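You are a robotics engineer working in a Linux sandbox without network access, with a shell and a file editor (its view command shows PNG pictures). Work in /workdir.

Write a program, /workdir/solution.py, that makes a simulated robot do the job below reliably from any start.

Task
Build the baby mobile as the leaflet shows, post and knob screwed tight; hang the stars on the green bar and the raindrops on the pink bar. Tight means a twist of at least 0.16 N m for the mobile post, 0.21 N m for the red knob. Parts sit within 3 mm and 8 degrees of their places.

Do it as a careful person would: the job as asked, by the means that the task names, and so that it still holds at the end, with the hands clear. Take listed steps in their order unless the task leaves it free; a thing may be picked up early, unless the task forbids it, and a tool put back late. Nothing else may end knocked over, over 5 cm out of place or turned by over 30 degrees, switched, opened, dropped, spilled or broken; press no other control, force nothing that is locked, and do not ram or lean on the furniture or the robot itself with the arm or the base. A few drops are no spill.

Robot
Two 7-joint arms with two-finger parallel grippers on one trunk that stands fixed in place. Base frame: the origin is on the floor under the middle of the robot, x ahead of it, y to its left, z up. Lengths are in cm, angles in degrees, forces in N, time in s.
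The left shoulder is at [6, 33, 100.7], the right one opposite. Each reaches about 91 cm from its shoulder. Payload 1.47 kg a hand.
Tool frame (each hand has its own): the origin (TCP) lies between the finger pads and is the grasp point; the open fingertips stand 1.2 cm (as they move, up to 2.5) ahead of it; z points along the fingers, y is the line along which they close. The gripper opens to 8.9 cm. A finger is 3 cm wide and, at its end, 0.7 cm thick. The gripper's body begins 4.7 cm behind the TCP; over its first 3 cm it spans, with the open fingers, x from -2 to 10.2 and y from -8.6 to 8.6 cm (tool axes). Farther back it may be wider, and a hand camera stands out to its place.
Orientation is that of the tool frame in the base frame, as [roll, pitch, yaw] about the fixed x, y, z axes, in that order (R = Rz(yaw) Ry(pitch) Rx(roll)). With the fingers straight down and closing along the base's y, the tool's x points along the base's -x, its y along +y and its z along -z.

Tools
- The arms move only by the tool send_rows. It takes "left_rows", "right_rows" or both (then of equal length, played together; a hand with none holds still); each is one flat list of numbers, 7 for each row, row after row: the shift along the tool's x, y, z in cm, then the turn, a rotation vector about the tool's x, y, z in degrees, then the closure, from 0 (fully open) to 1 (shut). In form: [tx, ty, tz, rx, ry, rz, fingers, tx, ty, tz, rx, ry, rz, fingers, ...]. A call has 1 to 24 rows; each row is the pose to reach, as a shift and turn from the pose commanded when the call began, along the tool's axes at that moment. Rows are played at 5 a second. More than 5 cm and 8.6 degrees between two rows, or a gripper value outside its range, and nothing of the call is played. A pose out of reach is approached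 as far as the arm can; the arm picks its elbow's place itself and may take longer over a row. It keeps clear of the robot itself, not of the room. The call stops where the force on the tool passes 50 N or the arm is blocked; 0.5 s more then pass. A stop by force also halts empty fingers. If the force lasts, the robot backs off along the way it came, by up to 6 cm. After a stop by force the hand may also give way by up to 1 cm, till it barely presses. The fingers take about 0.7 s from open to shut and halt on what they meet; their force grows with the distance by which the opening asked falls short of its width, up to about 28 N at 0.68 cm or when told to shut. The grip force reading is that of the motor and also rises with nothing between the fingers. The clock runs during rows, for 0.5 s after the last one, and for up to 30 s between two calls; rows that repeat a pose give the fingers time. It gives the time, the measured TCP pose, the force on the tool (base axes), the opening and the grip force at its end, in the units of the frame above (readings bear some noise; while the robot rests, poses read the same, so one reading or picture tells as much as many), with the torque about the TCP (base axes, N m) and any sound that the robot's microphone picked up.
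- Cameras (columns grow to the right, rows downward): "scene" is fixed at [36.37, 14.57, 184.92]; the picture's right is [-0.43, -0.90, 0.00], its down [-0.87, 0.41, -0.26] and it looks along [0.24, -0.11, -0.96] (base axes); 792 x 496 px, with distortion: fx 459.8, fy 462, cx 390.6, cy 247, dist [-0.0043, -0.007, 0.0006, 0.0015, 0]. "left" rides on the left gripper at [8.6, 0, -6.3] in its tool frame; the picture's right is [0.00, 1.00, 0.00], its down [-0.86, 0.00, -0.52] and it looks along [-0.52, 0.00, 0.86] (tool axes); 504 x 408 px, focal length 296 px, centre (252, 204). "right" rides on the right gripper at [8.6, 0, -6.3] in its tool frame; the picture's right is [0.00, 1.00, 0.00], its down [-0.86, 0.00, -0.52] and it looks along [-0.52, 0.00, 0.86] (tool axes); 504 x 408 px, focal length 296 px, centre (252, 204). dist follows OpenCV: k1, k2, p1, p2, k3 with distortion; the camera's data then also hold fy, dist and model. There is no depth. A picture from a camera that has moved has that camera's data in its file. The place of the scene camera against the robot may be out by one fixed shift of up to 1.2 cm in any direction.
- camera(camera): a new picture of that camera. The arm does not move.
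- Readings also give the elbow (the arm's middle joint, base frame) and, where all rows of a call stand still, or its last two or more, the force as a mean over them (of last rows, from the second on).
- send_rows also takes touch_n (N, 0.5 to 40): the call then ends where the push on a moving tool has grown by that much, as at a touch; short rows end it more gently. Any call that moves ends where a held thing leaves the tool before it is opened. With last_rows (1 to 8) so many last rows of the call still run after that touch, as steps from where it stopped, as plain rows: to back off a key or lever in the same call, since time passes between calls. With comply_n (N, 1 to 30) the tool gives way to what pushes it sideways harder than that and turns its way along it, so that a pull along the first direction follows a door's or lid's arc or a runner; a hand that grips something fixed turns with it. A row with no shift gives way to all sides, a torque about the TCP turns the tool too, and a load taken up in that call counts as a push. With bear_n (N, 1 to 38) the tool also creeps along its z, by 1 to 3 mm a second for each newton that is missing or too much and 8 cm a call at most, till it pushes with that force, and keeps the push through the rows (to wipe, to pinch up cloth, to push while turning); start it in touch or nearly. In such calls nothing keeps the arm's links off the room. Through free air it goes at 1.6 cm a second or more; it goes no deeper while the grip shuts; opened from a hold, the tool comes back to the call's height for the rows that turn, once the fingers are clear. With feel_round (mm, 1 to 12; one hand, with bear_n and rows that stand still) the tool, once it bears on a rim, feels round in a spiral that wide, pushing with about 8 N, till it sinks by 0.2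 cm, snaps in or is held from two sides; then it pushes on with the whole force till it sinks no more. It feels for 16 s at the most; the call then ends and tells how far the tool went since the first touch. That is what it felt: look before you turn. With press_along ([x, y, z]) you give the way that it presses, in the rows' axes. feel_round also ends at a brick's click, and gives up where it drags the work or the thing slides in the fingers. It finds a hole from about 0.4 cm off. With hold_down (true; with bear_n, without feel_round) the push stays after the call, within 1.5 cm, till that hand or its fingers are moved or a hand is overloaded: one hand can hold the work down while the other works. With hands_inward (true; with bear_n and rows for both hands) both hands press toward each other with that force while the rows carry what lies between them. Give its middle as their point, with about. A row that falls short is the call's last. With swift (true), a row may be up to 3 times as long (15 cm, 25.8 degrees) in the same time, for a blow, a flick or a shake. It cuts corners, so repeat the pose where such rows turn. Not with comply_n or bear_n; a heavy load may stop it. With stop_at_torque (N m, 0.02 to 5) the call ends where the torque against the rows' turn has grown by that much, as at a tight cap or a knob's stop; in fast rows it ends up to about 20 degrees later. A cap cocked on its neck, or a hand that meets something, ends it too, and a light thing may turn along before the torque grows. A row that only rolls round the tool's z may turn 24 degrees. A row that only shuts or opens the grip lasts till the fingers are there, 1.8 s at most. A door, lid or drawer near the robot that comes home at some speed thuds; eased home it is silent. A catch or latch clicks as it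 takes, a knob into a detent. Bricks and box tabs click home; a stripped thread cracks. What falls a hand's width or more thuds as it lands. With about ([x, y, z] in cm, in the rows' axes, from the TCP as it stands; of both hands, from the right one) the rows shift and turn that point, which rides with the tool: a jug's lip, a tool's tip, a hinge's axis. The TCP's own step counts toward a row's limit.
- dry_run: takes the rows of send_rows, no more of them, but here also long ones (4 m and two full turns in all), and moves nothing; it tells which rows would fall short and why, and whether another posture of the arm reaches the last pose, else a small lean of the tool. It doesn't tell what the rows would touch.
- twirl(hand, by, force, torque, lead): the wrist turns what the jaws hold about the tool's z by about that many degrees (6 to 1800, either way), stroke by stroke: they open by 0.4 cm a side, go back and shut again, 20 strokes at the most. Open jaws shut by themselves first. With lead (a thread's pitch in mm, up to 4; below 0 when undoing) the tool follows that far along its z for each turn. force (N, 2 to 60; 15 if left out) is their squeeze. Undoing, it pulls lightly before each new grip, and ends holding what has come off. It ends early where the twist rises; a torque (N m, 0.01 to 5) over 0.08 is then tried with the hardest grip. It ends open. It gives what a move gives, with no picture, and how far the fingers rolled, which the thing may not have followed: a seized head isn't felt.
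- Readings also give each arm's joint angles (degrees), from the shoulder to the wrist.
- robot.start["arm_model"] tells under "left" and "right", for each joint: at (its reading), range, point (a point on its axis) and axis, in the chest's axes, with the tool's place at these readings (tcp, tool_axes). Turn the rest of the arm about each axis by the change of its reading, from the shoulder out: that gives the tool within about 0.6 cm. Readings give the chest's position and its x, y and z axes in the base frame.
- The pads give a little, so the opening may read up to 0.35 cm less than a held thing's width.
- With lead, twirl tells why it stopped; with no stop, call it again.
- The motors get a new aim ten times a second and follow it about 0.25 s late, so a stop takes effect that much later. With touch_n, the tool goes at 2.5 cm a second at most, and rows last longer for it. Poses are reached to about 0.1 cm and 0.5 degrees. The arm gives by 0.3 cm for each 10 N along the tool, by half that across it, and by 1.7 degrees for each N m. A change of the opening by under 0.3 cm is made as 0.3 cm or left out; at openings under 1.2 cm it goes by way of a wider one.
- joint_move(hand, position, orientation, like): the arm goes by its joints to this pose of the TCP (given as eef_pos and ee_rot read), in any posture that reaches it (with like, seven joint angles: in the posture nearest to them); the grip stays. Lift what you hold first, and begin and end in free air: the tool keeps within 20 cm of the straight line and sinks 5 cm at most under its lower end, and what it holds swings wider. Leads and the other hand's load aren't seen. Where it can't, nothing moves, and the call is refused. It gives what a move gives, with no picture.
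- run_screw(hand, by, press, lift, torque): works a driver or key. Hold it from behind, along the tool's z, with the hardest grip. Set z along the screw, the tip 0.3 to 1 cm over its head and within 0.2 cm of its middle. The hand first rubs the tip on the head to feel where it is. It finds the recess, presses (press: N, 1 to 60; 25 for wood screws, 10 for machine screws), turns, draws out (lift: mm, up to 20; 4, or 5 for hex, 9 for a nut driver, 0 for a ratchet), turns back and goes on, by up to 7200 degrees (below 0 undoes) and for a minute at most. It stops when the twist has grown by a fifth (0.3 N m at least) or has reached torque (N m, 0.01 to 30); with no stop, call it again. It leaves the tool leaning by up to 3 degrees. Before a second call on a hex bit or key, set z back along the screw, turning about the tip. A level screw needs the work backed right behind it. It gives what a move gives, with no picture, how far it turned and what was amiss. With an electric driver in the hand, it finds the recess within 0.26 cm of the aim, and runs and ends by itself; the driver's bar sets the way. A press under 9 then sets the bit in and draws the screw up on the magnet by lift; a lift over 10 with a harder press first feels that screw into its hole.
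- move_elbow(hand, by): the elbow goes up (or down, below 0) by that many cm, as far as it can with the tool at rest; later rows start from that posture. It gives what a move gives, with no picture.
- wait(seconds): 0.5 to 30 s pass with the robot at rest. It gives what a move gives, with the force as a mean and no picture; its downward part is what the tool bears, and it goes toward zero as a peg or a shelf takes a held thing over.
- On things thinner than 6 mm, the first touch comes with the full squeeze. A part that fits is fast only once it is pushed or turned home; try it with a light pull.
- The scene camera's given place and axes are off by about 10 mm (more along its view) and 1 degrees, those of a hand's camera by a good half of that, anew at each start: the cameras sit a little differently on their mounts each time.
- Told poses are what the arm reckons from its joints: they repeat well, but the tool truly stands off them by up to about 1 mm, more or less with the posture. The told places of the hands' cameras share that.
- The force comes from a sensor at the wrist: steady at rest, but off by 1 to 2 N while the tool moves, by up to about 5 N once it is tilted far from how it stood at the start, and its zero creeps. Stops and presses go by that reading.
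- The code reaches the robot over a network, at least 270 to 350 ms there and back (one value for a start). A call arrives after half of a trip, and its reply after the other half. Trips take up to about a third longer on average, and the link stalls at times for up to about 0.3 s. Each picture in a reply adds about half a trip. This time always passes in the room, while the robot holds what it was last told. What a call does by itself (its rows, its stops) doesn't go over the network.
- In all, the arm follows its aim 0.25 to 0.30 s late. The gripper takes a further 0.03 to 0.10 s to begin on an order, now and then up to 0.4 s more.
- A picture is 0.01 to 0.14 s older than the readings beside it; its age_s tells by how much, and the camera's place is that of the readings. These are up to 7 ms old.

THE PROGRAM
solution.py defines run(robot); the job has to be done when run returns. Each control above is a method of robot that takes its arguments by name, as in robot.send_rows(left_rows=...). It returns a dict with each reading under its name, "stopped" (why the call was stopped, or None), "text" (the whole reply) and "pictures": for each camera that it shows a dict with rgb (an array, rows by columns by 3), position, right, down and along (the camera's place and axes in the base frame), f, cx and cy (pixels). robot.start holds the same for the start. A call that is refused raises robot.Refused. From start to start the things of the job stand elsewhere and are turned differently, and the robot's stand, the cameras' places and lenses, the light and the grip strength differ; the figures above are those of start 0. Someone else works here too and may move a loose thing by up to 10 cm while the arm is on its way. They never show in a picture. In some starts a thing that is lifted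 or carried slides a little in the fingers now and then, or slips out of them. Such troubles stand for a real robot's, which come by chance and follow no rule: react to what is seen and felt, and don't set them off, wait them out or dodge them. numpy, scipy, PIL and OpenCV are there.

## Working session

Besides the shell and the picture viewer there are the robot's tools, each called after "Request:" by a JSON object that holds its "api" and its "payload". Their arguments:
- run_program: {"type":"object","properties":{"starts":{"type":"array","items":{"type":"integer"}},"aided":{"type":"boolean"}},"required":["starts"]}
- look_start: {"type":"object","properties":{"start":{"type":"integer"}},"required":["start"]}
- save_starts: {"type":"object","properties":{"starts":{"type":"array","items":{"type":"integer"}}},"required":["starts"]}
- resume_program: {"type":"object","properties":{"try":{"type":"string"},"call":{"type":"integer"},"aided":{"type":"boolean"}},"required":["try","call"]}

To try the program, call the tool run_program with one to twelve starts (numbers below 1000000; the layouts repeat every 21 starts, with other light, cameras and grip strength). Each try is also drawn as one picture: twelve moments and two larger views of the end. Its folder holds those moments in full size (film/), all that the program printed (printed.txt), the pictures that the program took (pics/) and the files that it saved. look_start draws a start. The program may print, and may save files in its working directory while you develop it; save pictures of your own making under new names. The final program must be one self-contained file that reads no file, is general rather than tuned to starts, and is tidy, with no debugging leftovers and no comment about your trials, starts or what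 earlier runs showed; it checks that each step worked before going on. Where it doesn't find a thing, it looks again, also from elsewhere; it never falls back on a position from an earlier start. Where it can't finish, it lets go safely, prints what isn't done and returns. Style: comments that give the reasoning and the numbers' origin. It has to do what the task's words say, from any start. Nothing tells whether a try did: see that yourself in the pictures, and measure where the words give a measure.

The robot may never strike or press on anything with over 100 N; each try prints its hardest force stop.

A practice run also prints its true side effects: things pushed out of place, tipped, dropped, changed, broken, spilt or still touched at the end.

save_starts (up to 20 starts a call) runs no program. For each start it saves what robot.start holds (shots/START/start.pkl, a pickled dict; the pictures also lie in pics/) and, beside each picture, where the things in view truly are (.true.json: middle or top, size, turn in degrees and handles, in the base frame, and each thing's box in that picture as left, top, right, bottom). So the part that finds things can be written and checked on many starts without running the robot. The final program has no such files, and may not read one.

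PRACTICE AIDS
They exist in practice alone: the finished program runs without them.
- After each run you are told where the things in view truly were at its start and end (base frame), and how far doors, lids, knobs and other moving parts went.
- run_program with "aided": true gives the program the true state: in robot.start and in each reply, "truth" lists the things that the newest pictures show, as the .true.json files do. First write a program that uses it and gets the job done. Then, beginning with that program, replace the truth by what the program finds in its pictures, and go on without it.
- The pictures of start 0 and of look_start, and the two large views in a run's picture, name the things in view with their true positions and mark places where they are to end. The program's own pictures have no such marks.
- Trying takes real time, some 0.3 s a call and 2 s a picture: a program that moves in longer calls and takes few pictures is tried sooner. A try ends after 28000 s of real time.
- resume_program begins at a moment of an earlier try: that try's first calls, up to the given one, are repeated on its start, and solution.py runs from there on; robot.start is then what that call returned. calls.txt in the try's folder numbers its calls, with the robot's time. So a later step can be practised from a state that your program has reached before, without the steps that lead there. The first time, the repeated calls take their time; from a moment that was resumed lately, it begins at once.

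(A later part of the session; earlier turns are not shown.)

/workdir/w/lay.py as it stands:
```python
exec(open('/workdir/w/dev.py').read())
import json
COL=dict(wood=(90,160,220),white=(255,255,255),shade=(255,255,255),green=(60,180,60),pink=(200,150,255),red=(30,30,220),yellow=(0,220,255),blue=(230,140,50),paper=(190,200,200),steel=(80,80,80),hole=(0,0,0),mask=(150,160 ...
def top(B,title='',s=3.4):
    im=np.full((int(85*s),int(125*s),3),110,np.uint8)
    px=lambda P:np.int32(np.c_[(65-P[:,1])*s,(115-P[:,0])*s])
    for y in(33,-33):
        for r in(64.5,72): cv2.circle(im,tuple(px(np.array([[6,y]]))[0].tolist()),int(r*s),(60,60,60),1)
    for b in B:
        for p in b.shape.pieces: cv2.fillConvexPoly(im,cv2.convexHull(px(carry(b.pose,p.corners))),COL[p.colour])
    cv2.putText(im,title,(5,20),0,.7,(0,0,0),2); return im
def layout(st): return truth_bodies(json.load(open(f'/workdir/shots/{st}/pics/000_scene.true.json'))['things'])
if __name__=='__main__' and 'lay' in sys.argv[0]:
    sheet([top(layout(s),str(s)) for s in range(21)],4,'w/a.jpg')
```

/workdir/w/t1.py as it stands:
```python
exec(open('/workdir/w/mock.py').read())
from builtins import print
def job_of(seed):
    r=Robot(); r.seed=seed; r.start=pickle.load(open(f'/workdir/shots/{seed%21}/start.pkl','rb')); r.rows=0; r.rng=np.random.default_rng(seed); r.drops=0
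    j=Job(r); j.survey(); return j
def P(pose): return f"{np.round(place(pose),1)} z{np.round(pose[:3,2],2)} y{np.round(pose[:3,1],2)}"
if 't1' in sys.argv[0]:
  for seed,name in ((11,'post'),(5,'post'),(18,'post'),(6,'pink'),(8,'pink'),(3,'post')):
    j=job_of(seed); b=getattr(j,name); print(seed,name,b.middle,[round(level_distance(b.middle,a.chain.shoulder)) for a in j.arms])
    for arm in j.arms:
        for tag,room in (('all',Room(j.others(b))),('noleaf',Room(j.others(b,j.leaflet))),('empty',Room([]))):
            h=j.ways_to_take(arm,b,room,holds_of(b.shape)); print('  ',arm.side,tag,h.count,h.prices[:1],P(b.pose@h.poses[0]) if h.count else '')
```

```bash
cd /workdir; head -c 29000 m/6_job.py
```

```text
# ---------------------------------------------------------------- building the mobile

# Each part's height over its seat when its hole first meets the stud below it.
MEETS = {POST: 1.3, DRUM: 5.8, GREEN: 2.8, PINK: 2.0, KNOB: 1.2}
PITCH = 0.125  # of both threads, as for M8
STIFF = 0.09   # a twist that tells of the seat; a running thread takes about 0.03 N m
ATTEMPTS = 10


def top_hold(shape):
    """The TCP's height on the axis of a screw, and the screw's width there."""
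    holds = on_axis(holds_of(shape)).dearer(0)
    return holds.poses[0, 2, 3], holds.widths[0]


class Job(Handling):
    """The leaflet's steps. Each can be begun again from whatever a failed attempt has left."""

    def __init__(self, robot):
        super().__init__(robot)
        self.hung = {}  # ornament: seat

    def add_to_mobile(self, part, seat, colour=None):
        self.mobile.shape = self.mobile.shape.plus(part.shape, seat, colour)
        self.bodies.remove(part)

    def remove_from_mobile(self, part):
        hung, self.hung = self.hung, {}
        self.mobile.shape = Shape('wood', [p for p in self.mobile.shape.pieces if p.colour != 'mask'])
        self.bodies += hung
        part.pose, part.sure = self.mobile.pose @ hung.pop(part), False
        for other, seat in hung.items():
            self.book(other, seat)

    def place_foot(self):
        """Slides the foot by its stud to where the builder can work upright over the mobile."""
        foot, shoulder = self.mobile, self.builder.chain.shoulder
        for _ in range(12):
            if not foot.sure:
                self.find(foot)
            here = place(foot.pose)
            if level_distance(here, shoulder) < NEAR + 2:
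                return
            sites = grid(100, 1) + TABLE * Z
            sites = sites[(level_distance(sites, shoulder) < NEAR) & (self.off_table(sites) < -7.5)]
            lanes, parts = np.linspace(here + 0 * sites, sites, 15)[..., :2], self.others(foot)
            gaps = np.array([cKDTree(carry(b.pose, b.shape.skin)[:, :2]).query(lanes)[0] for b in parts]) - 7.55
            # A part that lies close by the foot now is no hindrance if the foot leaves it behind.
            blocks = gaps.min(1) < np.minimum(0.8, gaps[:, 0] - 0.1)
            best = (level_distance(sites, here) / 5 + 4 * blocks.sum(0)
                    + (ramp(gaps[:, -1], 6, 0) * ~blocks).sum(0)).argmin()
            lane = shift(np.linspace(0 * here, sites[best] - here, 5)) @ foot.pose
            if blocks[:, best].any():
                self.clear_away(parts[blocks[:, best].argmax()], [foot.at(pose) for pose in lane], lane[-1])
            else:
                self.slide_foot(lane)
        raise Trouble('the foot stays out of reach')

    def make_room(self):
        """Moves the parts that the growing mobile would shut off."""
        for part in self.others(self.leaflet, self.mobile, self.post):
            for arms in [[self.user(part)]] + 4 * [self.arms]:  # if need be, it is handed on later
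                room = Room(self.others(part) + [Body('mobile', ENVELOPE, self.mobile.pose)])
                if self.handy(part, arms, room):
                    break
                self.clear_away(part, [], self.mobile.pose)

    def slide_foot(self, lane):
        foot, room, options = self.mobile, Room(self.others(self.mobile)), []
        for arm in self.arms:
            holds = holds_of(FOOT)
            for pose in lane[::2]:
                holds = usable(arm, room, pose, 0 * Z, holds)
            options.append((arm, holds))
        if not cheapest(options):
            raise Trouble('no hand reaches the stud of the foot')
        arm, holds = cheapest(options)
        self.take(arm, foot, holds)
        way = (place(lane[-1]) - place(arm.pose @ foot.pose)) * (X + Y)
        if norm(way - place(lane[-1]) + place(lane[0])) < 1:  # else it was moved, and the lane is void
            arm.feel(shift(way) @ arm.pose, 0.5, 12)
        self.sight(foot, [self.release(arm)])

    def sight_mobile(self, views):
        """Measures the mobile; it is sought round its place if it is not there."""
        mobile, hiding = self.mobile, self.hiding(self.mobile)
        result, = fit([mobile], [STANDING], views, hiding)
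        if result.support < CLOSE:
            self.believe(mobile, self.sought(mobile, views[-1:], hiding, mobile.middle))
            raise Trouble('the mobile is not where it was')
        # A lean of the fit comes from the camera's error; the top, which is nearest, is what counts.
        top = mobile.shape.corners[:, 2].max() * Z
        mobile.pose = frame(Z, result.body.pose[:3, 0], carry(result.body.pose, top[None])[0] - top)

    def bring(self, arm, goal):
        """Takes the held part to its way in, and measures both it and the mobile from there.

        The part hides its own place, so the hand looks from a little to each side. The post, wood
        like the foot, only stands out against the table.
        """
        self.mobile.pose[2, 3] = TABLE
        entry = self.mobile.pose[:3, :3] @ goal.entry
        station = shift(entry) @ self.mobile.pose @ goal.seat @ inverse(arm.held.pose)
        side = unit(np.cross(entry, place(station @ arm.camera.told) - place(station @ arm.held.pose)))
        room, views = Room(self.others()), []
        for sign in (1, -1):
            peeks = shift(np.outer((11, 8) * (arm.held is self.post) + (3.5, 2, 0), sign * side)) @ station
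            free = (arm.strain(peeks) < 6) & (arm.clearance(room, peeks, arm.chain.solve(peeks)[0]) > 1)
            self.go(arm, peeks[free.argmax() if free.any() else -1])
            views.append(arm.look())
        if not self.check_grip(arm, views[-1]):
            raise Trouble(f'the {arm.held.name} sits oddly in the fingers')
        self.sight_mobile(views)

    def over_seat(self, part, seat, height, offset=(0, 0, 0)):
        """The tool pose that holds the part at that height over its seat, off by (x, y, twist)."""
        x, y, twist = offset
        return shift((x, y, height)) @ self.mobile.pose @ seat @ turn(twist * Z) @ inverse(part.pose)

    def height_over(self, part, seat):
        pose = part.holder.pose @ part.pose if part.holder else part.pose
        return pose[2, 3] - (self.mobile.pose @ seat)[2, 3]

    def lower(self, arm, part, seat, home=0.3):
        """Lowers the part over the stud or the post till it rests less than home over its seat.

        The mobile tips at about 2 N sideways, so a part that misses the stud is lifted and tried
        again beside that spot. Once round the post, it is only wriggled in its 0.5 mm of play.
        """
        meets, offset = MEETS[part.shape], np.zeros(3)
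        arm.line(self.over_seat(part, seat, meets + 1), 1.5)
        height, tries = meets, 0
        while tries < 25:
            if height > meets - 0.5:
                # A sunflower's seeds cover a disc evenly, from the middle outward.
                offset, tries = 0.11 * tries ** 0.5 * toward(137.5 * tries), tries + 1
                arm.settle(self.over_seat(part, seat, meets + 0.3, offset))
                caught = arm.feel(self.over_seat(part, seat, meets - 0.4, offset), 0.07, 2.5)
            else:
                wriggle = [(24 - k) / 110 * toward(60 * k) + 1.5 * np.sin(k * np.pi / 12) * Z for k in range(1, 25)]
                arm.send([self.over_seat(part, seat, height - 0.02, offset + each) for each in wriggle])
                caught, tries = False, tries + 3
            if not caught and not arm.feel(self.over_seat(part, seat, -0.6, offset), 0.12, 2.5):
                arm.line(self.over_seat(part, seat, meets, offset), 1.5)
                raise Trouble(f'the {part.name} met nothing')
            height = self.height_over(part, seat)
            if height < home:
                return
        arm.line(self.over_seat(part, seat, meets + 1, offset), 0.5)
        part.sure = False  # it may be held the wrong way round, so it is to be put down and taken anew
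        raise Trouble(f'the {part.name} catches on the post')

    def misfit(self, part, seat, views, slack):
        """The part's pose in its seat's frame as the views show it, or None if it is not there.

        Mobile and part are fitted in the same views, so the camera's error drops out.
        """
        mobile, others = self.mobile, self.others(self.mobile, part)
        whole = Body('mobile', mobile.shape.plus(part.shape, seat, 'mask'), mobile.pose)
        pose = fit([whole], [STANDING], views, others)[0].body.pose
        result, = fit([part.at(pose @ seat)], [slack], views, others + [mobile.at(pose)])
        return inverse(pose @ seat) @ result.body.pose if result.support > CLOSE else None

    def on_seat(self, part, seat, views):
        """The post centres a part, so only its height and its lean can be wrong."""
        error = self.misfit(part, seat, views, (0.03, 0.03, 1, 3, 3, 3))
        return error is not None and abs(error[2, 3]) < 0.3 and angle_between(error[:3, 2], Z) < 4

    def on_post(self, part, height):
        """Whether a loose part is round the mobile's axis, at most that high over its seat."""
        return (not part.holder and level_distance(place(part.pose), place(self.mobile.pose)) < 0.6
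                and abs(self.height_over(part, PLACES[part.shape][0])) < height)

    def locate_both(self, part):
        for body in (self.mobile, part):
            if not body.sure and not body.holder:
                self.find(body)

    def stack(self, part):
        """Puts the drum or a bar over the post."""
        self.locate_both(part)
        seat, entry = PLACES[part.shape][0], (MEETS[part.shape] + 1.5) * Z
        if self.on_post(part, 0.3) and (part is self.drum or part.pose[2, 2] > 0):
            views = self.inspect(part.middle)  # it has fallen into its place
        else:
            spins = turns(Z, (0, 180) if part is self.pink else range(0, 360, 30))
            goals = [Goal(seat @ spin, entry, (part is self.green) * self.crowding(spin)) for spin in spins]
            arm, goal = self.fetch(part, Errand([self.builder], goals, False))
            self.bring(arm, goal)
            self.lower(arm, part, goal.seat)
            views = [self.release(arm)]
        if part is self.green:  # from now on the green bar gives the mobile its heading
            self.mobile.pose = frame(Z, part.pose[:3, 0], place(self.mobile.pose))
        if not self.on_seat(part, seat, views):
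            part.sure = False
            raise Trouble(f'the {part.name} is not on its seat')
        self.add_to_mobile(part, seat)

    def crowding(self, spin):
        """A price for pegs that would stand out over the parts that are stacked next."""
        pegs = carry(self.mobile.pose @ spin, 13.8 * np.array([X, Y, -X, -Y]))
        return sum(3 * ramp(level_distance(pegs, body.middle).min(), 12, 4)
                   for body in (self.pink, self.knob) if body.pose is not None)

    # ------------------------------------------------------------ the two screws

    def screw(self, part, torque):
        self.locate_both(part)
        if not (self.on_post(part, MEETS[part.shape] - 0.35) and part.pose[2, 2] > 0.99):
            self.start_thread(part)
        self.tighten(part, torque)
        self.add_to_mobile(part, PLACES[part.shape][0])

    def start_thread(self, part):
        """Sets the post or the knob on its stud and turns it till the thread has taken it."""
        seat, meets = PLACES[part.shape][0], MEETS[part.shape]
        goals = [Goal(seat @ spin, (meets + 1.5) * Z, 0) for spin in SPINS[::3]]
        arm, goal = self.fetch(part, Errand([self.builder], goals, True))
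        # The part is round, so the wrist may begin far back and have a long stroke before it.
        roll = -arm.outward * arm.chain.solve(self.over_seat(part, goal.seat, 0)[None])[0][0, 6]
        goal = goal._replace(seat=goal.seat @ turn((roll + 100) * Z))
        self.bring(arm, goal)
        self.lower(arm, part, goal.seat, meets - 0.4)
        stroke = [swing(arm.pose, place(self.mobile.pose), -angle * Z) for angle in range(8, 161, 8)]
        arm.send(stroke, bear_n=5, press_along=(-arm.pose[2, :3]).tolist())
        if not -0.2 < self.height_over(part, seat) < meets - 0.35:
            raise Trouble(f'the thread did not take the {part.name}')
        arm.unload()
        arm.let_go(2.5)

    def hover(self, point, width):
        """Opens the builder's fingers over a point; views from opposite sides cancel each other's error."""
        arm = self.builder
        arm.fingers(width + SPARE)
        self.go(arm, arm.upright(point + 3.5 * Z, 40))
        views = [arm.look()]
        arm.roll_to(arm.pose @ turn(-180 * Z), -180)
        return views + [arm.look()]

    def tighten(self, part, torque):
        """Turns a screw, stroke by stroke, till the wrist has felt more than that twist."""
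        arm, seat = self.builder, PLACES[part.shape][0]
        over, width = top_hold(part.shape)
        views = self.hover(place(part.pose) + over * Z, width)
        if not self.believe(part, fit([part], [UPRIGHT], views, self.hiding(part))[0]):
            part.sure = self.mobile.sure = False
            raise Trouble(f'the {part.name} is not where it was')
        self.mobile.pose[:2, 3] = carry(part.pose, over * Z[None])[0, :2]
        height, rolled, twists = max(self.height_over(part, seat), 0), 0, []
        for _ in range(16):
            start = arm.upright(place(self.mobile.pose @ seat) + (over + height) * Z, -140)
            if rolled:
                arm.roll_to(start, -rolled)
            else:
                arm.approach(start)
            # A push keeps the foot from turning, but uses up some of the pads' hold; if the twist
            # falls short, more push and less are tried by turns.
            rolled, twist = self.stroke(part, (5, 8, 3)[len(twists) % 3], torque + 0.07)
            height = max(height - PITCH * rolled / 360, 0)
            twists += [twist] if twist > STIFF else []
            # The reading is good to 0.02 N m. A weak grip may not give all of the margin aimed at.
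            if max(twists, default=0) > torque + (0.07 if len(twists) < 3 else 0.03):
                break
        else:
            raise Trouble(f'the {part.name} does not get tight')
        arm.let_go(BACK)
        views = self.hover(place(self.mobile.pose @ seat) + over * Z, width)
        if part is self.knob:  # the bars may have turned along
            self.believe(self.mobile, self.turned(self.mobile.pose, views, self.others(self.mobile)))
        if not self.on_seat(part, seat, views):
            raise Trouble(f'the {part.name} is tight but not on its seat')

    def stroke(self, part, push, enough):
        """Grips a screw, turns it and lets go; returns the angle and the highest twist read.

        The pads slip at about 0.3 N m and would then roll the mobile sideways. So the hand turns
        fast only while the thread runs freely; else by steps of 4 degrees, each adding 0.06 N m.
        """
        arm, width = self.builder, top_hold(part.shape)[1]
        idle, weight, top = arm.torque[2], arm.force[2], arm.pose[2, 3]
        rolled, twists, steps = 0, [0], 4
        held = arm.grip(width)
        while held and rolled < (290 if steps else 230) and max(twists) < enough:
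            before = arm.pose
            if steps:
                stopped = arm.send(before @ turns(Z, (2, 4)), bear_n=push)
                twists.append(arm.torque[2] - idle)
            else:
                stopped = arm.send(before @ turns(Z, (15, 30, 45, 60)), bear_n=push, stop_at_torque=STIFF)
            steps = 4 if stopped or arm.torque[2] - idle > STIFF else max(steps - 1, 0)
            rolled += rotation_vector(inverse(before) @ arm.pose)[2]
            held = arm.gap > width - 0.5
            # Slipping pads also sink, and must not come to rub on the bar under the knob.
            if np.greater(twists, STIFF).sum() > 8 or top - arm.pose[2, 3] > 0.45:
                break
        if not held:
            part.sure = self.mobile.sure = False
            raise Trouble(f'the {part.name} is not between the fingers')
        # The arm has given 0.03 cm for each newton, and would lurch if let go under that load.
        arm.send([arm.pose @ shift(-0.03 * (arm.force[2] - weight) * Z)])
        arm.fingers(width + SPARE)
        return rolled, max(twists)

    # ------------------------------------------------------------ the ornaments

    def turn_mobile(self, angle):
        """Turns the whole mobile by its knob: clockwise, so that neither thread comes loose."""
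        arm, (over, width) = self.builder, top_hold(KNOB)
        top = PLACES[KNOB][0] @ shift(over * Z)
        self.sight_mobile(self.hover(place(self.mobile.pose @ top), width))
        start = arm.upright(place(self.mobile.pose @ top), -angle / 2)
        arm.roll_to(shift(3.5 * Z) @ start, 140 - angle / 2)
        arm.approach(start)
        if not arm.grip(width):
            self.mobile.sure = False
            raise Trouble('the fingers did not get the knob')
        # The foot would drag with as much twist as the pads hold, so it is lifted just clear.
        arm.line(shift(0.6 * Z) @ start, 0.15)
        # It starts and stops gently, so that the ornaments do not swing.
        ease = (1 - np.cos(np.linspace(0, np.pi, 25)[1:])) / 2
        arm.send(arm.pose @ turns(Z, angle * ease))
        arm.feel(start @ turn(angle * Z) @ shift(0.1 * Z), 0.1, 5)
        self.mobile.pose = self.mobile.pose @ turn(-angle * Z)
        arm.let_go(BACK)
        self.sight_mobile([arm.look()])

    def pegs(self, shape):
        """The goals for an ornament: its ring goes over a free peg's end bead, centred on the peg."""
        return [Goal(shift(PLAY * Z) @ seat, 4.5 * seat[:3, 2], 0) for seat in PLACES[shape]
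                if not any(np.allclose(seat, taken) for taken in self.hung.values())]

    def choose_ornament(self, loose):
        """The one to hang next, and the angle by which the mobile has to be turned for it."""
        errand, options = Errand(self.arms, self.pegs(loose[0].shape), False), []
        for angle in range(0, 271, 30):
            mobile = self.mobile.at(self.mobile.pose @ turn(-angle * Z))
            for part in loose:
                plan = self.plan(part, errand, Room(self.others(part, self.mobile) + [mobile]), mobile.pose)
                if plan:
                    options.append((plan[2].prices[0] + 2.5 * (angle > 0) + angle / 200, part, angle))
        return min(options, key=lambda option: option[0], default=(0, loose[0], self.facing(errand)))[1:]

    def facing(self, errand):
        """The turn that points a free peg at the arm on the ornaments' side."""
        helper, = (arm for arm in self.arms if arm is not self.builder)
        wanted = heading(helper.chain.shoulder - place(self.mobile.pose))
        angle = min((heading((self.mobile.pose @ goal.seat)[:3, 2]) - wanted + 45) % 360 for goal in errand.goals)
        return 0 if angle < 90 else min(angle - 45, 270)

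    def hang(self, shape):
        """Hangs one more ornament of this kind on its bar."""
        loose = [body for body in self.bodies if body.shape is shape]
        loose = [body for body in loose if body.holder] or loose
        for part in loose:
            self.locate_both(part)
        for part, goal in itertools.product(loose, self.pegs(shape)):
            seat = shift(-PLAY * Z) @ goal.seat
            if not part.holder and norm(place(part.pose) - place(self.mobile.pose @ seat)) < 0.5:
                if self.hangs(part, seat, self.inspect(part.middle)):  # it has fallen into its place
                    return self.book(part, seat)
        part, angle = self.choose_ornament(loose)
        if angle and not part.holder:
            self.turn_mobile(angle)
        arm, goal = self.fetch(part, Errand(self.arms, self.pegs(shape), False))
        self.bring(arm, goal)
        seat, home = shift(-PLAY * Z) @ goal.seat, self.over_seat(part, goal.seat, 0)
        outside = shift(self.mobile.pose[:3, :3] @ goal.entry) @ home
        arm.settle(outside)
        if arm.feel(home, 0.2, 2):
            arm.line(outside, 1)
            raise Trouble(f'the {part.name} met the end of its peg')
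        self.sight_mobile([arm.look()])
        arm.settle(self.over_seat(part, seat, 0.1))
        if not self.hangs(part, seat, [self.release(arm)]):
            part.sure = False
            raise Trouble(f'the {part.name} does not hang in its place')
        self.book(part, seat)

    def hangs(self, part, seat, views):
        """Whether it hangs near the middle of the free peg; gravity sees to the rest."""
        error = self.misfit(part, seat, views, (0.5, 0.5, 0.3, 8, 8, 8))
        return error is not None and norm(error[:2, 3]) < 0.5 and abs(error[2, 3]) < 0.3

    def book(self, part, seat):
        # It may swing, so it is no guide to the mobile's pose; it only hides and hinders.
        self.hung[part] = seat
        self.add_to_mobile(part, seat, 'mask')

    def review(self):
        """Checks with the hands clear that nothing has been knocked off its peg meanwhile."""
        for arm in self.arms:
            self.park(arm)
        view = self.scene()
        for part, seat in list(self.hung.items()):
            pose = self.mobile.pose @ seat
            if view.sample(tint(part.shape.colour, view.rgb), carry(pose, part.shape.skin)).mean() > 0.3:
                continue
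            self.remove_from_mobile(part)
            if self.hangs(part, seat, self.inspect(place(pose))):
                self.book(part, seat)
        while len(self.hung) < 4:
            self.hang(next(body.shape for body in self.bodies if body.shape in (STAR, RAINDROP)))
        for arm in self.arms:
            self.park(arm)

    # ------------------------------------------------------------ when an attempt fails

    def attempt(self, step, *arguments):
        """Tries a step till it works; False if it never does."""
        for number in range(ATTEMPTS):
            if number % 3 == 2:  # what keeps failing may rest on a wrong belief
                for body in self.others():
                    body.sure = False
            try:
                step(*arguments)
                return True
            except (Trouble, self.robot.Refused) as trouble:
                print(f'Trying again, since {trouble}.')
            for arm in self.arms:
                with contextlib.suppress(Trouble, self.robot.Refused):
                    self.withdraw(arm)
        return False

    def withdraw(self, arm):
        """Gets a hand away from whatever it was at."""
        if arm.held is self.mobile:
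            arm.unload()
        if arm.parked:
            return
        if not arm.held and arm.closure == 1:
            arm.fingers(arm.gap + SPARE)
        ways = [straight(arm.pose, shift(BACK * way) @ arm.pose, 1.0) for way in (Z, -arm.pose[:3, 2])]
        room = Room(self.others())
        best = max(ways if not arm.held else ways[:1],
                   key=lambda poses: arm.clearance(room, poses, np.tile(arm.joints, (len(poses), 1))).mean())
        arm.feel(best[-1], 0.5, 6)

    def give_up(self):
        """Puts down what is held and takes the hands away."""
        for arm in self.arms:
            with contextlib.suppress(Trouble, self.robot.Refused):
                if arm.held:
                    self.move_aside(arm.held, Errand([arm], [], False))
                self.park(arm)


def run(robot):
    job = Job(robot)
    steps = [('looking round', job.survey), ('finding the parts', job.find_rest),
             ('placing the foot', job.place_foot), ('making room', job.make_room),
             ('screwing the post tight', job.screw, job.post, 0.16),
             ('stacking the drum', job.stack, job.drum),
             ('stacking the green bar', job.stack, job.green),
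             ('stacking the pink bar', job.stack, job.pink),
             ('screwing the knob tight', job.screw, job.knob, 0.21),
             ('hanging the first star', job.hang, STAR), ('hanging the second star', job.hang, STAR),
             ('hanging the first raindrop', job.hang, RAINDROP),
             ('hanging the second raindrop', job.hang, RAINDROP), ('the last check', job.review)]
    for number, (name, *step) in enumerate(steps):
        if not job.attempt(*step):
            job.give_up()
            print('Not done:', ', '.join(name for name, *_ in steps[number:]) + '.')
            return
        print(f'Done: {name}.')
```

```bash
cd /workdir; cat m/9_dev.py; cat w/ed.py; cat w/L; cat w/C; cat w/mock.py; cat w/drop.py; ls runs | tail -15; ls w
```

```text
# ================================================================ DEVELOPMENT HOOKS
import pickle as _pk, os as _os, time as _time, traceback as _tb, json as _json, inspect as _insp
np.set_printoptions(precision=2, suppress=True, linewidth=200)
_S = dict(n=0, t=0.0, truth={}, job=None, depth=0)
_CFG = _json.load(open('/workdir/w/cfg.json'))
import builtins as _bi
def print(*a, **k):
    with open('log.txt', 'a') as f: _bi.print(*a, file=f)
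def _log(*a): print(f"[{_S['n']} {_S['t']:.0f}s]", *a)
class _Robot:
    def __init__(s, r):
        s._r, s.start, s.Refused = r, r.start, r.Refused; s._note(r.start)
    def _note(s, rep):
        _S['t'] = rep.get('t', _S['t']) or _S['t']; _S['last'] = rep
        if rep.get('truth'): _S['truth'] = rep['truth']
    def __getattr__(s, name):
        f = getattr(s._r, name)
        def g(**k):
            _S['n'] += 1
            try: rep = f(**k)
            except s.Refused as e:
                _log('REFUSED', name, str(e)[:200]); raise
            s._note(rep)
            snd = [l for l in rep.get('text', '').split('\n') if 'sound' in l.lower() or 'heard' in l.lower()]
            if snd: _log('   SOUND', snd)
            odd = [l for l in rep.get('text', '').split('\n') if l and not l.startswith(('t:', 'left_', 'right_', 'chest', 'left joints', 'right joints', 'stopped', 'truth', 'heard')) and name not in ('camera', 'move_elbow')]
            if odd: _log('   TEXT', name, str(odd)[:400])
            return rep
        return g
def _p(pose):
    r = Rotation.from_matrix(pose[:3, :3]).as_euler('xyz', degrees=True)
    return f"{place(pose)} {np.round(r, 1)}"
def _truth(body):
    key = {'foot': 'foot', 'green bar': 'green', 'pink bar': 'pink'}.get(body.name, body.name)
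    T = [t for t in (_S['truth'] or []) if key in t['name']]
    if not T or body.pose is None: return ''
    pose = body.holder.pose @ body.pose if body.holder else body.pose
    c = carry(pose, (FOOT if key == 'foot' else body.shape).centre[None])[0]
    t = min(T, key=lambda t: norm(np.array(t['centre']) - c))
    return f"err {c - np.array(t['centre'])} tyaw {t['yaw']} ttilt {t.get('tilt')}"
def _wrap(cls, name, before=None, after=None):
    f = getattr(cls, name)
    def g(self, *a, **k):
        if before: before(self, *a, **k)
        t0 = _time.process_time()
        r = f(self, *a, **k)
        if after: after(self, r, *a, **k)
        if _time.process_time() - t0 > 8 and name in ('plan', 'route', 'sought', 'choose_ornament', 'check_grip'): _log('   slow', name, round(_time.process_time() - t0))
        return r
    setattr(cls, name, g)
def _nm(a): return ' '.join(x.name if isinstance(x, Body) else x.side if isinstance(x, Arm) else f'{x:.2f}' if isinstance(x, (int, float)) else '' for x in a)
def _bel(self, r, body, result, sure=True):
    if result is None: _log('  believe', body.name, 'None')
    elif sure or not r or _CFG.get('verbose'): _log('  believe', body.name, r, f'sup {result.support:.2f} n {result.good:.0f}', _p(result.body.pose), 'held' if body.holder else '', _truth(result.body))
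_wrap(Bench, 'believe', after=_bel)
for _n in 'find take clear_away move_aside set_down push slide_foot bring lower start_thread tighten turn_mobile withdraw give_up'.split():
    _wrap(Job, _n, before=lambda self, *a, _n=_n, **k: _log(_n, _nm(a)))
_wrap(Job, 'sight_mobile', after=lambda self, r, v: _log('  mobile', _p(self.mobile.pose), _truth(self.mobile)))
_wrap(Job, 'misfit', after=lambda self, r, part, seat, *a: _log('  misfit', part.name, None if r is None else _p(r), _truth(part.at(self.mobile.pose @ seat))))
_wrap(Job, 'choose_ornament', after=lambda self, r, *a: _log('  choose', r[0].name, r[0].middle, r[1]))
_wrap(Job, 'fetch', after=lambda self, r, body, e: _log('  fetched', r[0].side, 'goal tool', _p(self.over_seat(body, r[1].seat, 0)), 'in hand', _p(body.pose)))
for _n in ('plan', 'sought'): _wrap(Job, _n)
_wrap(Job, 'check_grip', after=lambda self, r, arm, v: _log('  in hand', _p(arm.held.pose), 'first', _p(arm.first_seen), _truth(arm.held)))
cv2.setNumThreads(1)
_wrap(Arm, 'route', after=lambda self, r, goal, *a: r is None and _log('  no route', _p(goal)))
_wrap(Arm, 'grip', after=lambda self, r, w: _log('  grip', self.side, r, f'{self.gap:.2f}/{w}', _S['last'].get(self.side + '_finger_force'), _p(self.pose), 'F', self.force))
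def _snd(self, r, poses, **o):
    if r or 'bear_n' in o:
        h = ''
        if self.held and self.held.shape in PLACES: h = f"h={_S['job'].height_over(self.held, PLACES[self.held.shape][0]):.2f}"
        _log('  send', {k: v for k, v in o.items() if k != 'press_along'}, (r or '')[:50], _p(self.pose), 'F', self.force, 'T', self.torque, h)
_wrap(Arm, 'send', after=_snd)
def _look(self, v):
    if _CFG.get('views'): _dump((v, [b.at(b.pose) for b in _S['job'].bodies if b.pose is not None]), f"view_{_S['n']}.pkl")
_wrap(Arm, 'look', after=_look)
def _named():
    return {k: v for k, v in globals().items() if isinstance(v, (Shape, type)) and getattr(v, '__module__', None) in (Shape.__module__, None) or isinstance(v, Shape)}
class _P(_pk.Pickler):
    def persistent_id(s, o):
        if isinstance(o, _Robot): return 'ROBOT'
        if any(o is f for f in FINGERS): return 'F%d' % [o is f for f in FINGERS].index(True)
        return s.names.get(id(o))
def _dump(o, name):
    with open(name, 'wb') as f:
        p = _P(f); p.names = {id(v): k for k, v in _named().items()}; p.dump(o)
def _load(name, robot=None):
    class U(_pk.Unpickler):
        def persistent_load(s, k): return robot if k == 'ROBOT' else FINGERS[int(k[1])] if k in ('F0', 'F1') else globals()[k]
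    return U(open(name, 'rb')).load()
_attempt = Job.attempt
def _att(self, step, *a):
    _S['job'] = self; _S['step'] = _S.get('step', -1) + 1
    if _S['step'] < _S.get('from', 0): return True
    if _S['step'] > _CFG.get('until', 99): raise SystemExit
    def logged(*a):
        _dump((self, _S['step']), f"state_{_S['n']}.pkl"); _log('=== STEP', _S['step'], step.__name__, _nm(a))
        try: return step(*a)
        except Trouble as e: _log('TROUBLE', e, '<', ' < '.join(f.name for f in _tb.extract_tb(e.__traceback__)[::-1] if f.name not in ('g', 'logged'))); raise
    return _attempt(self, logged, *a)
Job.attempt = _att
_run, _Job = run, Job
def run(robot):
    global Job
    robot = _Robot(robot)
    if _CFG.get('resume') and robot.start.get('t', 0) > 1:
        import glob as _g
        best = None
        for f in _CFG['resume']:
            job, step = _load(f, robot)
            d = sum(norm(place(a.pose) - robot.start[a.side + '_eef_pos']) for a in job.arms)
            if best is None or d < best[0]: best = d, job, step, f
        _, job, _S['from'], f = best
        _S['n'] = int(f.split('_')[-1][:-4]); print('resumed', f, best[0])
        for a in job.arms: a.read(robot.start)
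        if _CFG.get('exp'):
            _S['job'] = job
            try: exec(open(_CFG['exp']).read(), dict(globals(), job=job, robot=robot))
            except Exception: print(_tb.format_exc())
            return
        class Job(_Job):
            def __new__(cls, r):
                globals()['Job'] = _Job
                return job
    try: _run(robot)
    except SystemExit: pass
    except Exception: print(_tb.format_exc()); _bi.print(_tb.format_exc()[-600:])
    _log('END cpu', round(_time.process_time()))
def ed(f,*pairs):
    p='/workdir/m/'+f; s=open(p).read()
    for a,b in zip(pairs[::2],pairs[1::2]):
        assert s.count(a)==1,(s.count(a),a)
        s=s.replace(a,b)
    open(p,'w').write(s)
def between(f,a,b,new):
    p='/workdir/m/'+f; s=open(p).read()
    assert s.count(a)==1,(s.count(a),a)
    i=s.index(a); j=s.index(b,i) if b else len(s)
    open(p,'w').write(s[:i]+new+s[j:])
#!/bin/bash
# L run_start from to : compact log between call numbers
f=/workdir/runs/$1/log.txt; [ -f $f ] || f=/workdir/runs/$1/printed.txt
awk -v a=${2:-0} -v b=${3:-99999} '{ if (match($0,/^\[[0-9]+ /)) n=substr($0,2,RLENGTH-2)+0; if (n>=a && n<=b) print }' $f | grep -v "^Trying\|withdraw\|^Done" | sed -e "s/ the row's line, as far along as the tool got//; s/; the commanded pose is now the measured one//; s/'//g; s/  */ /g; s/\[ /[/g; s/ \]/]/g; s/ [0-9]*s\]/]/; s/believe //; s/ True sup//; s/ttilt/tt/; s/tyaw/ty/" | cut -c1-${W:-170}
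#!/bin/bash
# C run_start : states and the matching call numbers of calls.txt
python3 - "$1" <<'P'
import sys,re
d=f'/workdir/runs/{sys.argv[1]}/'
calls=[l.split() for l in open(d+'calls.txt') if l[0].isdigit()]
mine=[c for c in calls]
for l in open(d+'log.txt'):
    m=re.match(r'\[(\d+) (\d+)s\] === STEP (.*)',l)
    if m:
        t=int(m[2]); c=[c for c in calls if abs(float(c[1])-t)<0.9]
        print(m[1],m[3].strip(),'t',t,[(x[0],x[1],x[3]) for x in c])
P
# belief-only simulation of the planner: python w/mock.py seed...   (seed%21 = layout; seed>=21: perturbed + drops)
import sys,glob,pickle,os,json,time,types,traceback
exec(open('/workdir/w/lay.py').read())
LOG=[]
def log(*a): LOG.append(' '.join(map(str,a)))
def fit(bodies,slacks,views,others=(),reaches=(),camera=None): return [Fit(b.at(b.pose),100,0) for b in bodies]
_Arm=Arm
class Arm(_Arm):
    def rest(s): pass
    def look(s): return types.SimpleNamespace(camera=s.camera,tool=s.pose)
    def send(s,poses,**o):
        poses=np.array(poses); J=s.chain.follow(poses,s.joints); s.robot.rows+=len(poses)
        if J is None:
            j,st=s.chain.solve(poses[-1:])
            log('  !follow',s.side,np.round(place(poses[-1]),1),np.round(s.joints),st,[f.name for f in traceback.extract_stack()[-5:-1]])
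            if st[0]==np.inf: return None
            J=j
        s.pose,s.joints=poses[-1],J[-1]
        if s.closure<1: s.gap=OPEN*(1-s.closure)
        job=s.robot.job
        if s.held and s.held is not job.mobile and len(poses)>8 and s.robot.drops and s.robot.rng.random()<0.04 and 'touch_n' not in o:
            s.robot.drops-=1; lost=s.unload(); s.gap=0
            where=place(poses[s.robot.rng.integers(len(poses))]); scatter(job,lost,where,4,s.robot.rng,True); lost.sure=False
            log('  DROP',lost.name,np.round(lost.middle),lost.shape.rest_of(lost.pose)); raise Trouble('slipped')
    def feel(s,goal,step=0.2,force=3.0):
        if step==0.12 and s.held: s.send(straight(s.pose,shift(0.8*Z)@goal,1,2),touch_n=1); return True
        s.send(straight(s.pose,goal,1,2),touch_n=1); return False
    def grip(s,w): s.closure=1.0; s.gap=w; return True
    def park(s): s.pose=s.parking; s.joints=s.chain.solve(s.pose[None])[0][0]; s.parked=True
    def read(s,r):
        if r: _Arm.read(s,r)
        else: s.joints=s.chain.solve(s.pose[None])[0][0]
def scatter(job,b,where,r,rng,anyrest):
    room=Room(job.others(b))
    for k in range(3000):
        p=where*(X+Y)+TABLE*Z+rng.normal(size=3)*(X+Y)*(r*(1+k/100))
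        rest=b.shape.rests[rng.integers(len(b.shape.rests)) if anyrest else b.shape.rest_of(b.pose)]
        if b.shape is POST: rest=POST.rests[1]
        if b.shape in (STAR,RAINDROP): rest=b.shape.rests[0]
        pose=shift(p)@turn(rng.uniform(0,360)*Z)@rest
        c=carry(pose,b.shape.centre[None])[0]
        inside=any(o.shape.distance(carry(inverse(o.pose),c[None]))[0]<0 for o in job.others(b))
        if room.body_gap(pose[None],b.shape,False)[0]>0.4 and not inside and job.off_table(p)<(-8 if b.shape is FOOT else -2) and min(level_distance(p,a.chain.shoulder) for a in job.arms)<82 and carry(inverse(job.leaflet.pose),p[None])[0,1]<-2: b.pose=pose; return
class Robot:
    class Refused(Exception): pass
    def move_elbow(s,**k): return None
_Job=Job
class Job(_Job):
    def survey(s):
        r=s.robot; r.job=s
        for a in s.arms: a.park(); a.fingers(OPEN)
        P=pickle.load(open(f'/workdir/w/lay{r.seed%21}.pkl','rb'))
        for b in s.bodies:
            k=[n for n,p in P].index({'green bar':'green','pink bar':'pink','raindrop':'drop'}.get(b.name,b.name)); b.pose=P.pop(k)[1]; b.sure=True
        pic=r.start['pictures']['scene']; base=carry(s.leaflet.pose,np.array([(x,y,0) for x in(-19,19) for y in(2,17)]))
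        s.table=table_sides(View(pic,Camera(pic)),np.vstack([base,*(b.middle for b in s.bodies[1:])]))
        if len(s.table)>200: s.table=np.array([[-1,0,51.],[1,0,-123],[0,1,-64],[0,-1,-66]])
        if r.seed>=21:
            for k in r.rng.choice(10,3,replace=False)+1: scatter(s,s.bodies[k],s.bodies[k].middle,5,r.rng,False)
        r.pics=[top(s.others(),str(r.seed),2.4)]
    def refresh(s,*a): pass
    def scene(s): return None
    def sight(s,b,v): b.sure=True
    def sought(s,b,*a): return Fit(b.at(b.pose),100,0)
    def perched(s,*a): return []
    def turned(s,pose,*a): return Fit(s.mobile.at(pose),100,0)
    def lower(s,arm,part,seat,home=0.3): arm.line(s.over_seat(part,seat,0))
    def stroke(s,part,*a): s.builder.send(s.builder.pose@turns(Z,range(20,281,20))); return 280,1.0
    def review(s): pass
    def attempt(s,step,*a):
        def f(*a):
            t=time.process_time()
            try: step(*a)
            except Trouble as e: log('  TROUBLE',step.__name__,e,[f.name for f in traceback.extract_tb(e.__traceback__)][2:]); raise
            finally:
                if time.process_time()-t>25: log('  slow',step.__name__,round(time.process_time()-t))
        ok=_Job.attempt(s,f,*a)
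        if step.__name__=='make_room' or not ok: s.robot.pics.append(top(s.others(),'' if ok else 'FAIL',2.4))
        return ok
    def set_down(s,arm,pose): b=arm.held; _Job.set_down(s,arm,pose); log('aside',b.name,arm.side[0],np.round(b.middle[:2]),b.shape.rest_of(pose))
    def push(s,b,*a): log('push',b.name,np.round(b.middle[:2])); _Job.push(s,b,*a)
    def slide_foot(s,lane): _Job.slide_foot(s,lane); log('foot',np.round(s.mobile.middle[:2]))
    def turn_mobile(s,a): log('turn',round(a)); _Job.turn_mobile(s,a)
    def give_up(s): log('FAILED')
import builtins
def print(*a,**k): pass
def go(seed):
    r=Robot(); r.seed=seed; r.start=pickle.load(open(f'/workdir/shots/{seed%21}/start.pkl','rb')); r.rows=0; r.rng=np.random.default_rng(seed); r.drops=2*(seed>=21)
    LOG.clear(); t=time.process_time()
    try: run(r)
    except Exception: log(traceback.format_exc())
    builtins.print(f'#{seed}',f'cpu {time.process_time()-t:.0f} rows {r.rows}:','; '.join(LOG).replace('. ',' ').replace('.]',']'),flush=True)
    sheet(r.pics,3,f'/workdir/w/mock{seed}.jpg')
    return r
if __name__=='__main__' and 'mock' in sys.argv[0]:
    for s in sys.argv[1:]: go(int(s))
# dropped-part recovery in the belief-only mock: python w/drop.py part seed...
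exec(open('/workdir/w/t1.py').read())
def prep(seed,name):
    j=job_of(seed%21); j.robot.rng=rng=np.random.default_rng(seed)
    sh=j.builder.chain.shoulder
    here=place(j.mobile.pose); d=level_distance(here,sh)
    if d>NEAR: j.mobile.pose=shift(unit((sh-here)*(X+Y))*(d-NEAR+0.5))@j.mobile.pose
    order=[j.post,j.drum,j.green,j.pink,j.knob]
    part={'post':j.post,'drum':j.drum,'green':j.green,'pink':j.pink,'knob':j.knob,'star':j.bodies[5],'rain':j.bodies[7]}[name]
    j.mobile.pose=j.mobile.pose@turn(rng.uniform(0,360)*Z)
    for b in order:
        if b is part: break
        j.add_to_mobile(b,PLACES[b.shape][0])
    for b in j.others(j.mobile,j.leaflet):
        if Room([j.mobile]).body_gap(b.pose[None],b.shape,False)[0]<0.6: scatter(j,b,b.middle,6,rng,False)
    w=rng.random()**2
    scatter(j,part,place(j.mobile.pose)*(1-w)+part.middle*w,6,rng,True)
    return j,part
def one(name,seed):
    j,part=prep(seed,name); LOG.clear(); t=time.process_time()
    d=f'{name} {seed} at {np.round(part.middle[:2])} d{level_distance(part.middle,place(j.mobile.pose)):.0f} rest {part.shape.rest_of(part.pose)}'
    im=top(j.others(),f'{name} {seed}',2.4)
    step={'post':(j.screw,part,.16),'knob':(j.screw,part,.2),'star':(j.hang,STAR),'rain':(j.hang,RAINDROP)}.get(name,(j.stack,part))
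    if name in('star','rain'): j.bodies.remove(j.bodies[j.bodies.index(part)+1])
    global ATTEMPTS; ATTEMPTS=3
    ok=j.attempt(*step)
    print('OK ' if ok else 'BAD',d,f'cpu {time.process_time()-t:.0f}:','; '.join(LOG).replace('. ',' ').replace('.]',']')[:700],flush=True)
    cv2.imwrite(f'/workdir/w/drop_{name}_{seed}.jpg',im)
if 'drop' in sys.argv[0]:
    for name in sys.argv[1].split(','):
        for s in range(int(sys.argv[2]),int(sys.argv[3])): one(name,s)
023_start50
023_start53
024_start48
025_start48
026_start50
027_start63
027_start65
027_start67
027_start73
027_start74
027_start75
027_start77
027_start81
027_start82
027_start83
C
L
a.jpg
b.jpg
ba.py
base.py
cams.pkl
cfg.json
data.pkl
dbg.py
dev.py
drop.py
drop_drum_0.jpg
drop_drum_1.jpg
drop_drum_10.jpg
drop_drum_11.jpg
drop_drum_2.jpg
drop_drum_3.jpg
drop_drum_4.jpg
drop_drum_5.jpg
drop_drum_6.jpg
drop_drum_7.jpg
drop_drum_8.jpg
drop_drum_9.jpg
drop_green_0.jpg
drop_green_1.jpg
drop_green_10.jpg
drop_green_11.jpg
drop_green_2.jpg
drop_green_3.jpg
drop_green_4.jpg
drop_green_5.jpg
drop_green_6.jpg
drop_green_7.jpg
drop_green_8.jpg
drop_green_9.jpg
drop_knob_0.jpg
drop_knob_1.jpg
drop_knob_10.jpg
drop_knob_11.jpg
drop_knob_12.jpg
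drop_knob_13.jpg
drop_knob_14.jpg
drop_knob_15.jpg
drop_knob_16.jpg
drop_knob_17.jpg
drop_knob_18.jpg
drop_knob_19.jpg
drop_knob_2.jpg
drop_knob_20.jpg
drop_knob_21.jpg
drop_knob_22.jpg
drop_knob_23.jpg
drop_knob_3.jpg
drop_knob_4.jpg
drop_knob_5.jpg
drop_knob_6.jpg
drop_knob_7.jpg
drop_knob_8.jpg
drop_knob_9.jpg
drop_pink_0.jpg
drop_pink_1.jpg
drop_pink_10.jpg
drop_pink_11.jpg
drop_pink_2.jpg
drop_pink_3.jpg
drop_pink_4.jpg
drop_pink_5.jpg
drop_pink_6.jpg
drop_pink_7.jpg
drop_pink_8.jpg
drop_pink_9.jpg
drop_post_0.jpg
drop_post_1.jpg
drop_post_2.jpg
drop_post_3.jpg
drop_post_4.jpg
drop_post_5.jpg
drop_post_6.jpg
drop_post_7.jpg
drop_star_0.jpg
drop_star_1.jpg
dv.py
e1.py
e2.py
e3.py
ed.py
exp.py
fits.pkl
fits_cam.pkl
kin.py
lay.py
lay0.pkl
lay1.pkl
lay10.pkl
lay11.pkl
lay12.pkl
lay13.pkl
lay14.pkl
lay15.pkl
lay16.pkl
lay17.pkl
lay18.pkl
lay19.pkl
lay2.pkl
lay20.pkl
lay3.pkl
lay4.pkl
lay5.pkl
lay6.pkl
lay7.pkl
lay8.pkl
lay9.pkl
left.jpg
lw.py
m0.txt
m1.txt
mock.py
mock0.jpg
mock1.jpg
mock10.jpg
mock11.jpg
mock12.jpg
mock13.jpg
mock14.jpg
mock15.jpg
mock16.jpg
mock17.jpg
mock18.jpg
mock19.jpg
mock2.jpg
mock20.jpg
mock21.jpg
mock22.jpg
mock23.jpg
mock24.jpg
mock25.jpg
mock26.jpg
mock27.jpg
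mock28.jpg
mock29.jpg
mock3.jpg
mock4.jpg
mock5.jpg
mock6.jpg
mock7.jpg
mock8.jpg
mock9.jpg
mont.py
o1.txt
o2.txt
p1.py
rect.py
right.jpg
sc.py
scenes0.jpg
scenes1.jpg
scenes2.jpg
scenes3.jpg
summary.txt
t1.py
t10.py
t11.py
t12.py
t13.py
t2.py
t3.py
t4.py
t5.py
t6.py
t6b.py
t7.py
t8.py
t8l.py
t9.py
u1.py
u2.py
u3.py
v1.py
v2.py
v3.py
v4.py
v5.py
v6.py
x1.py
x2.py
```

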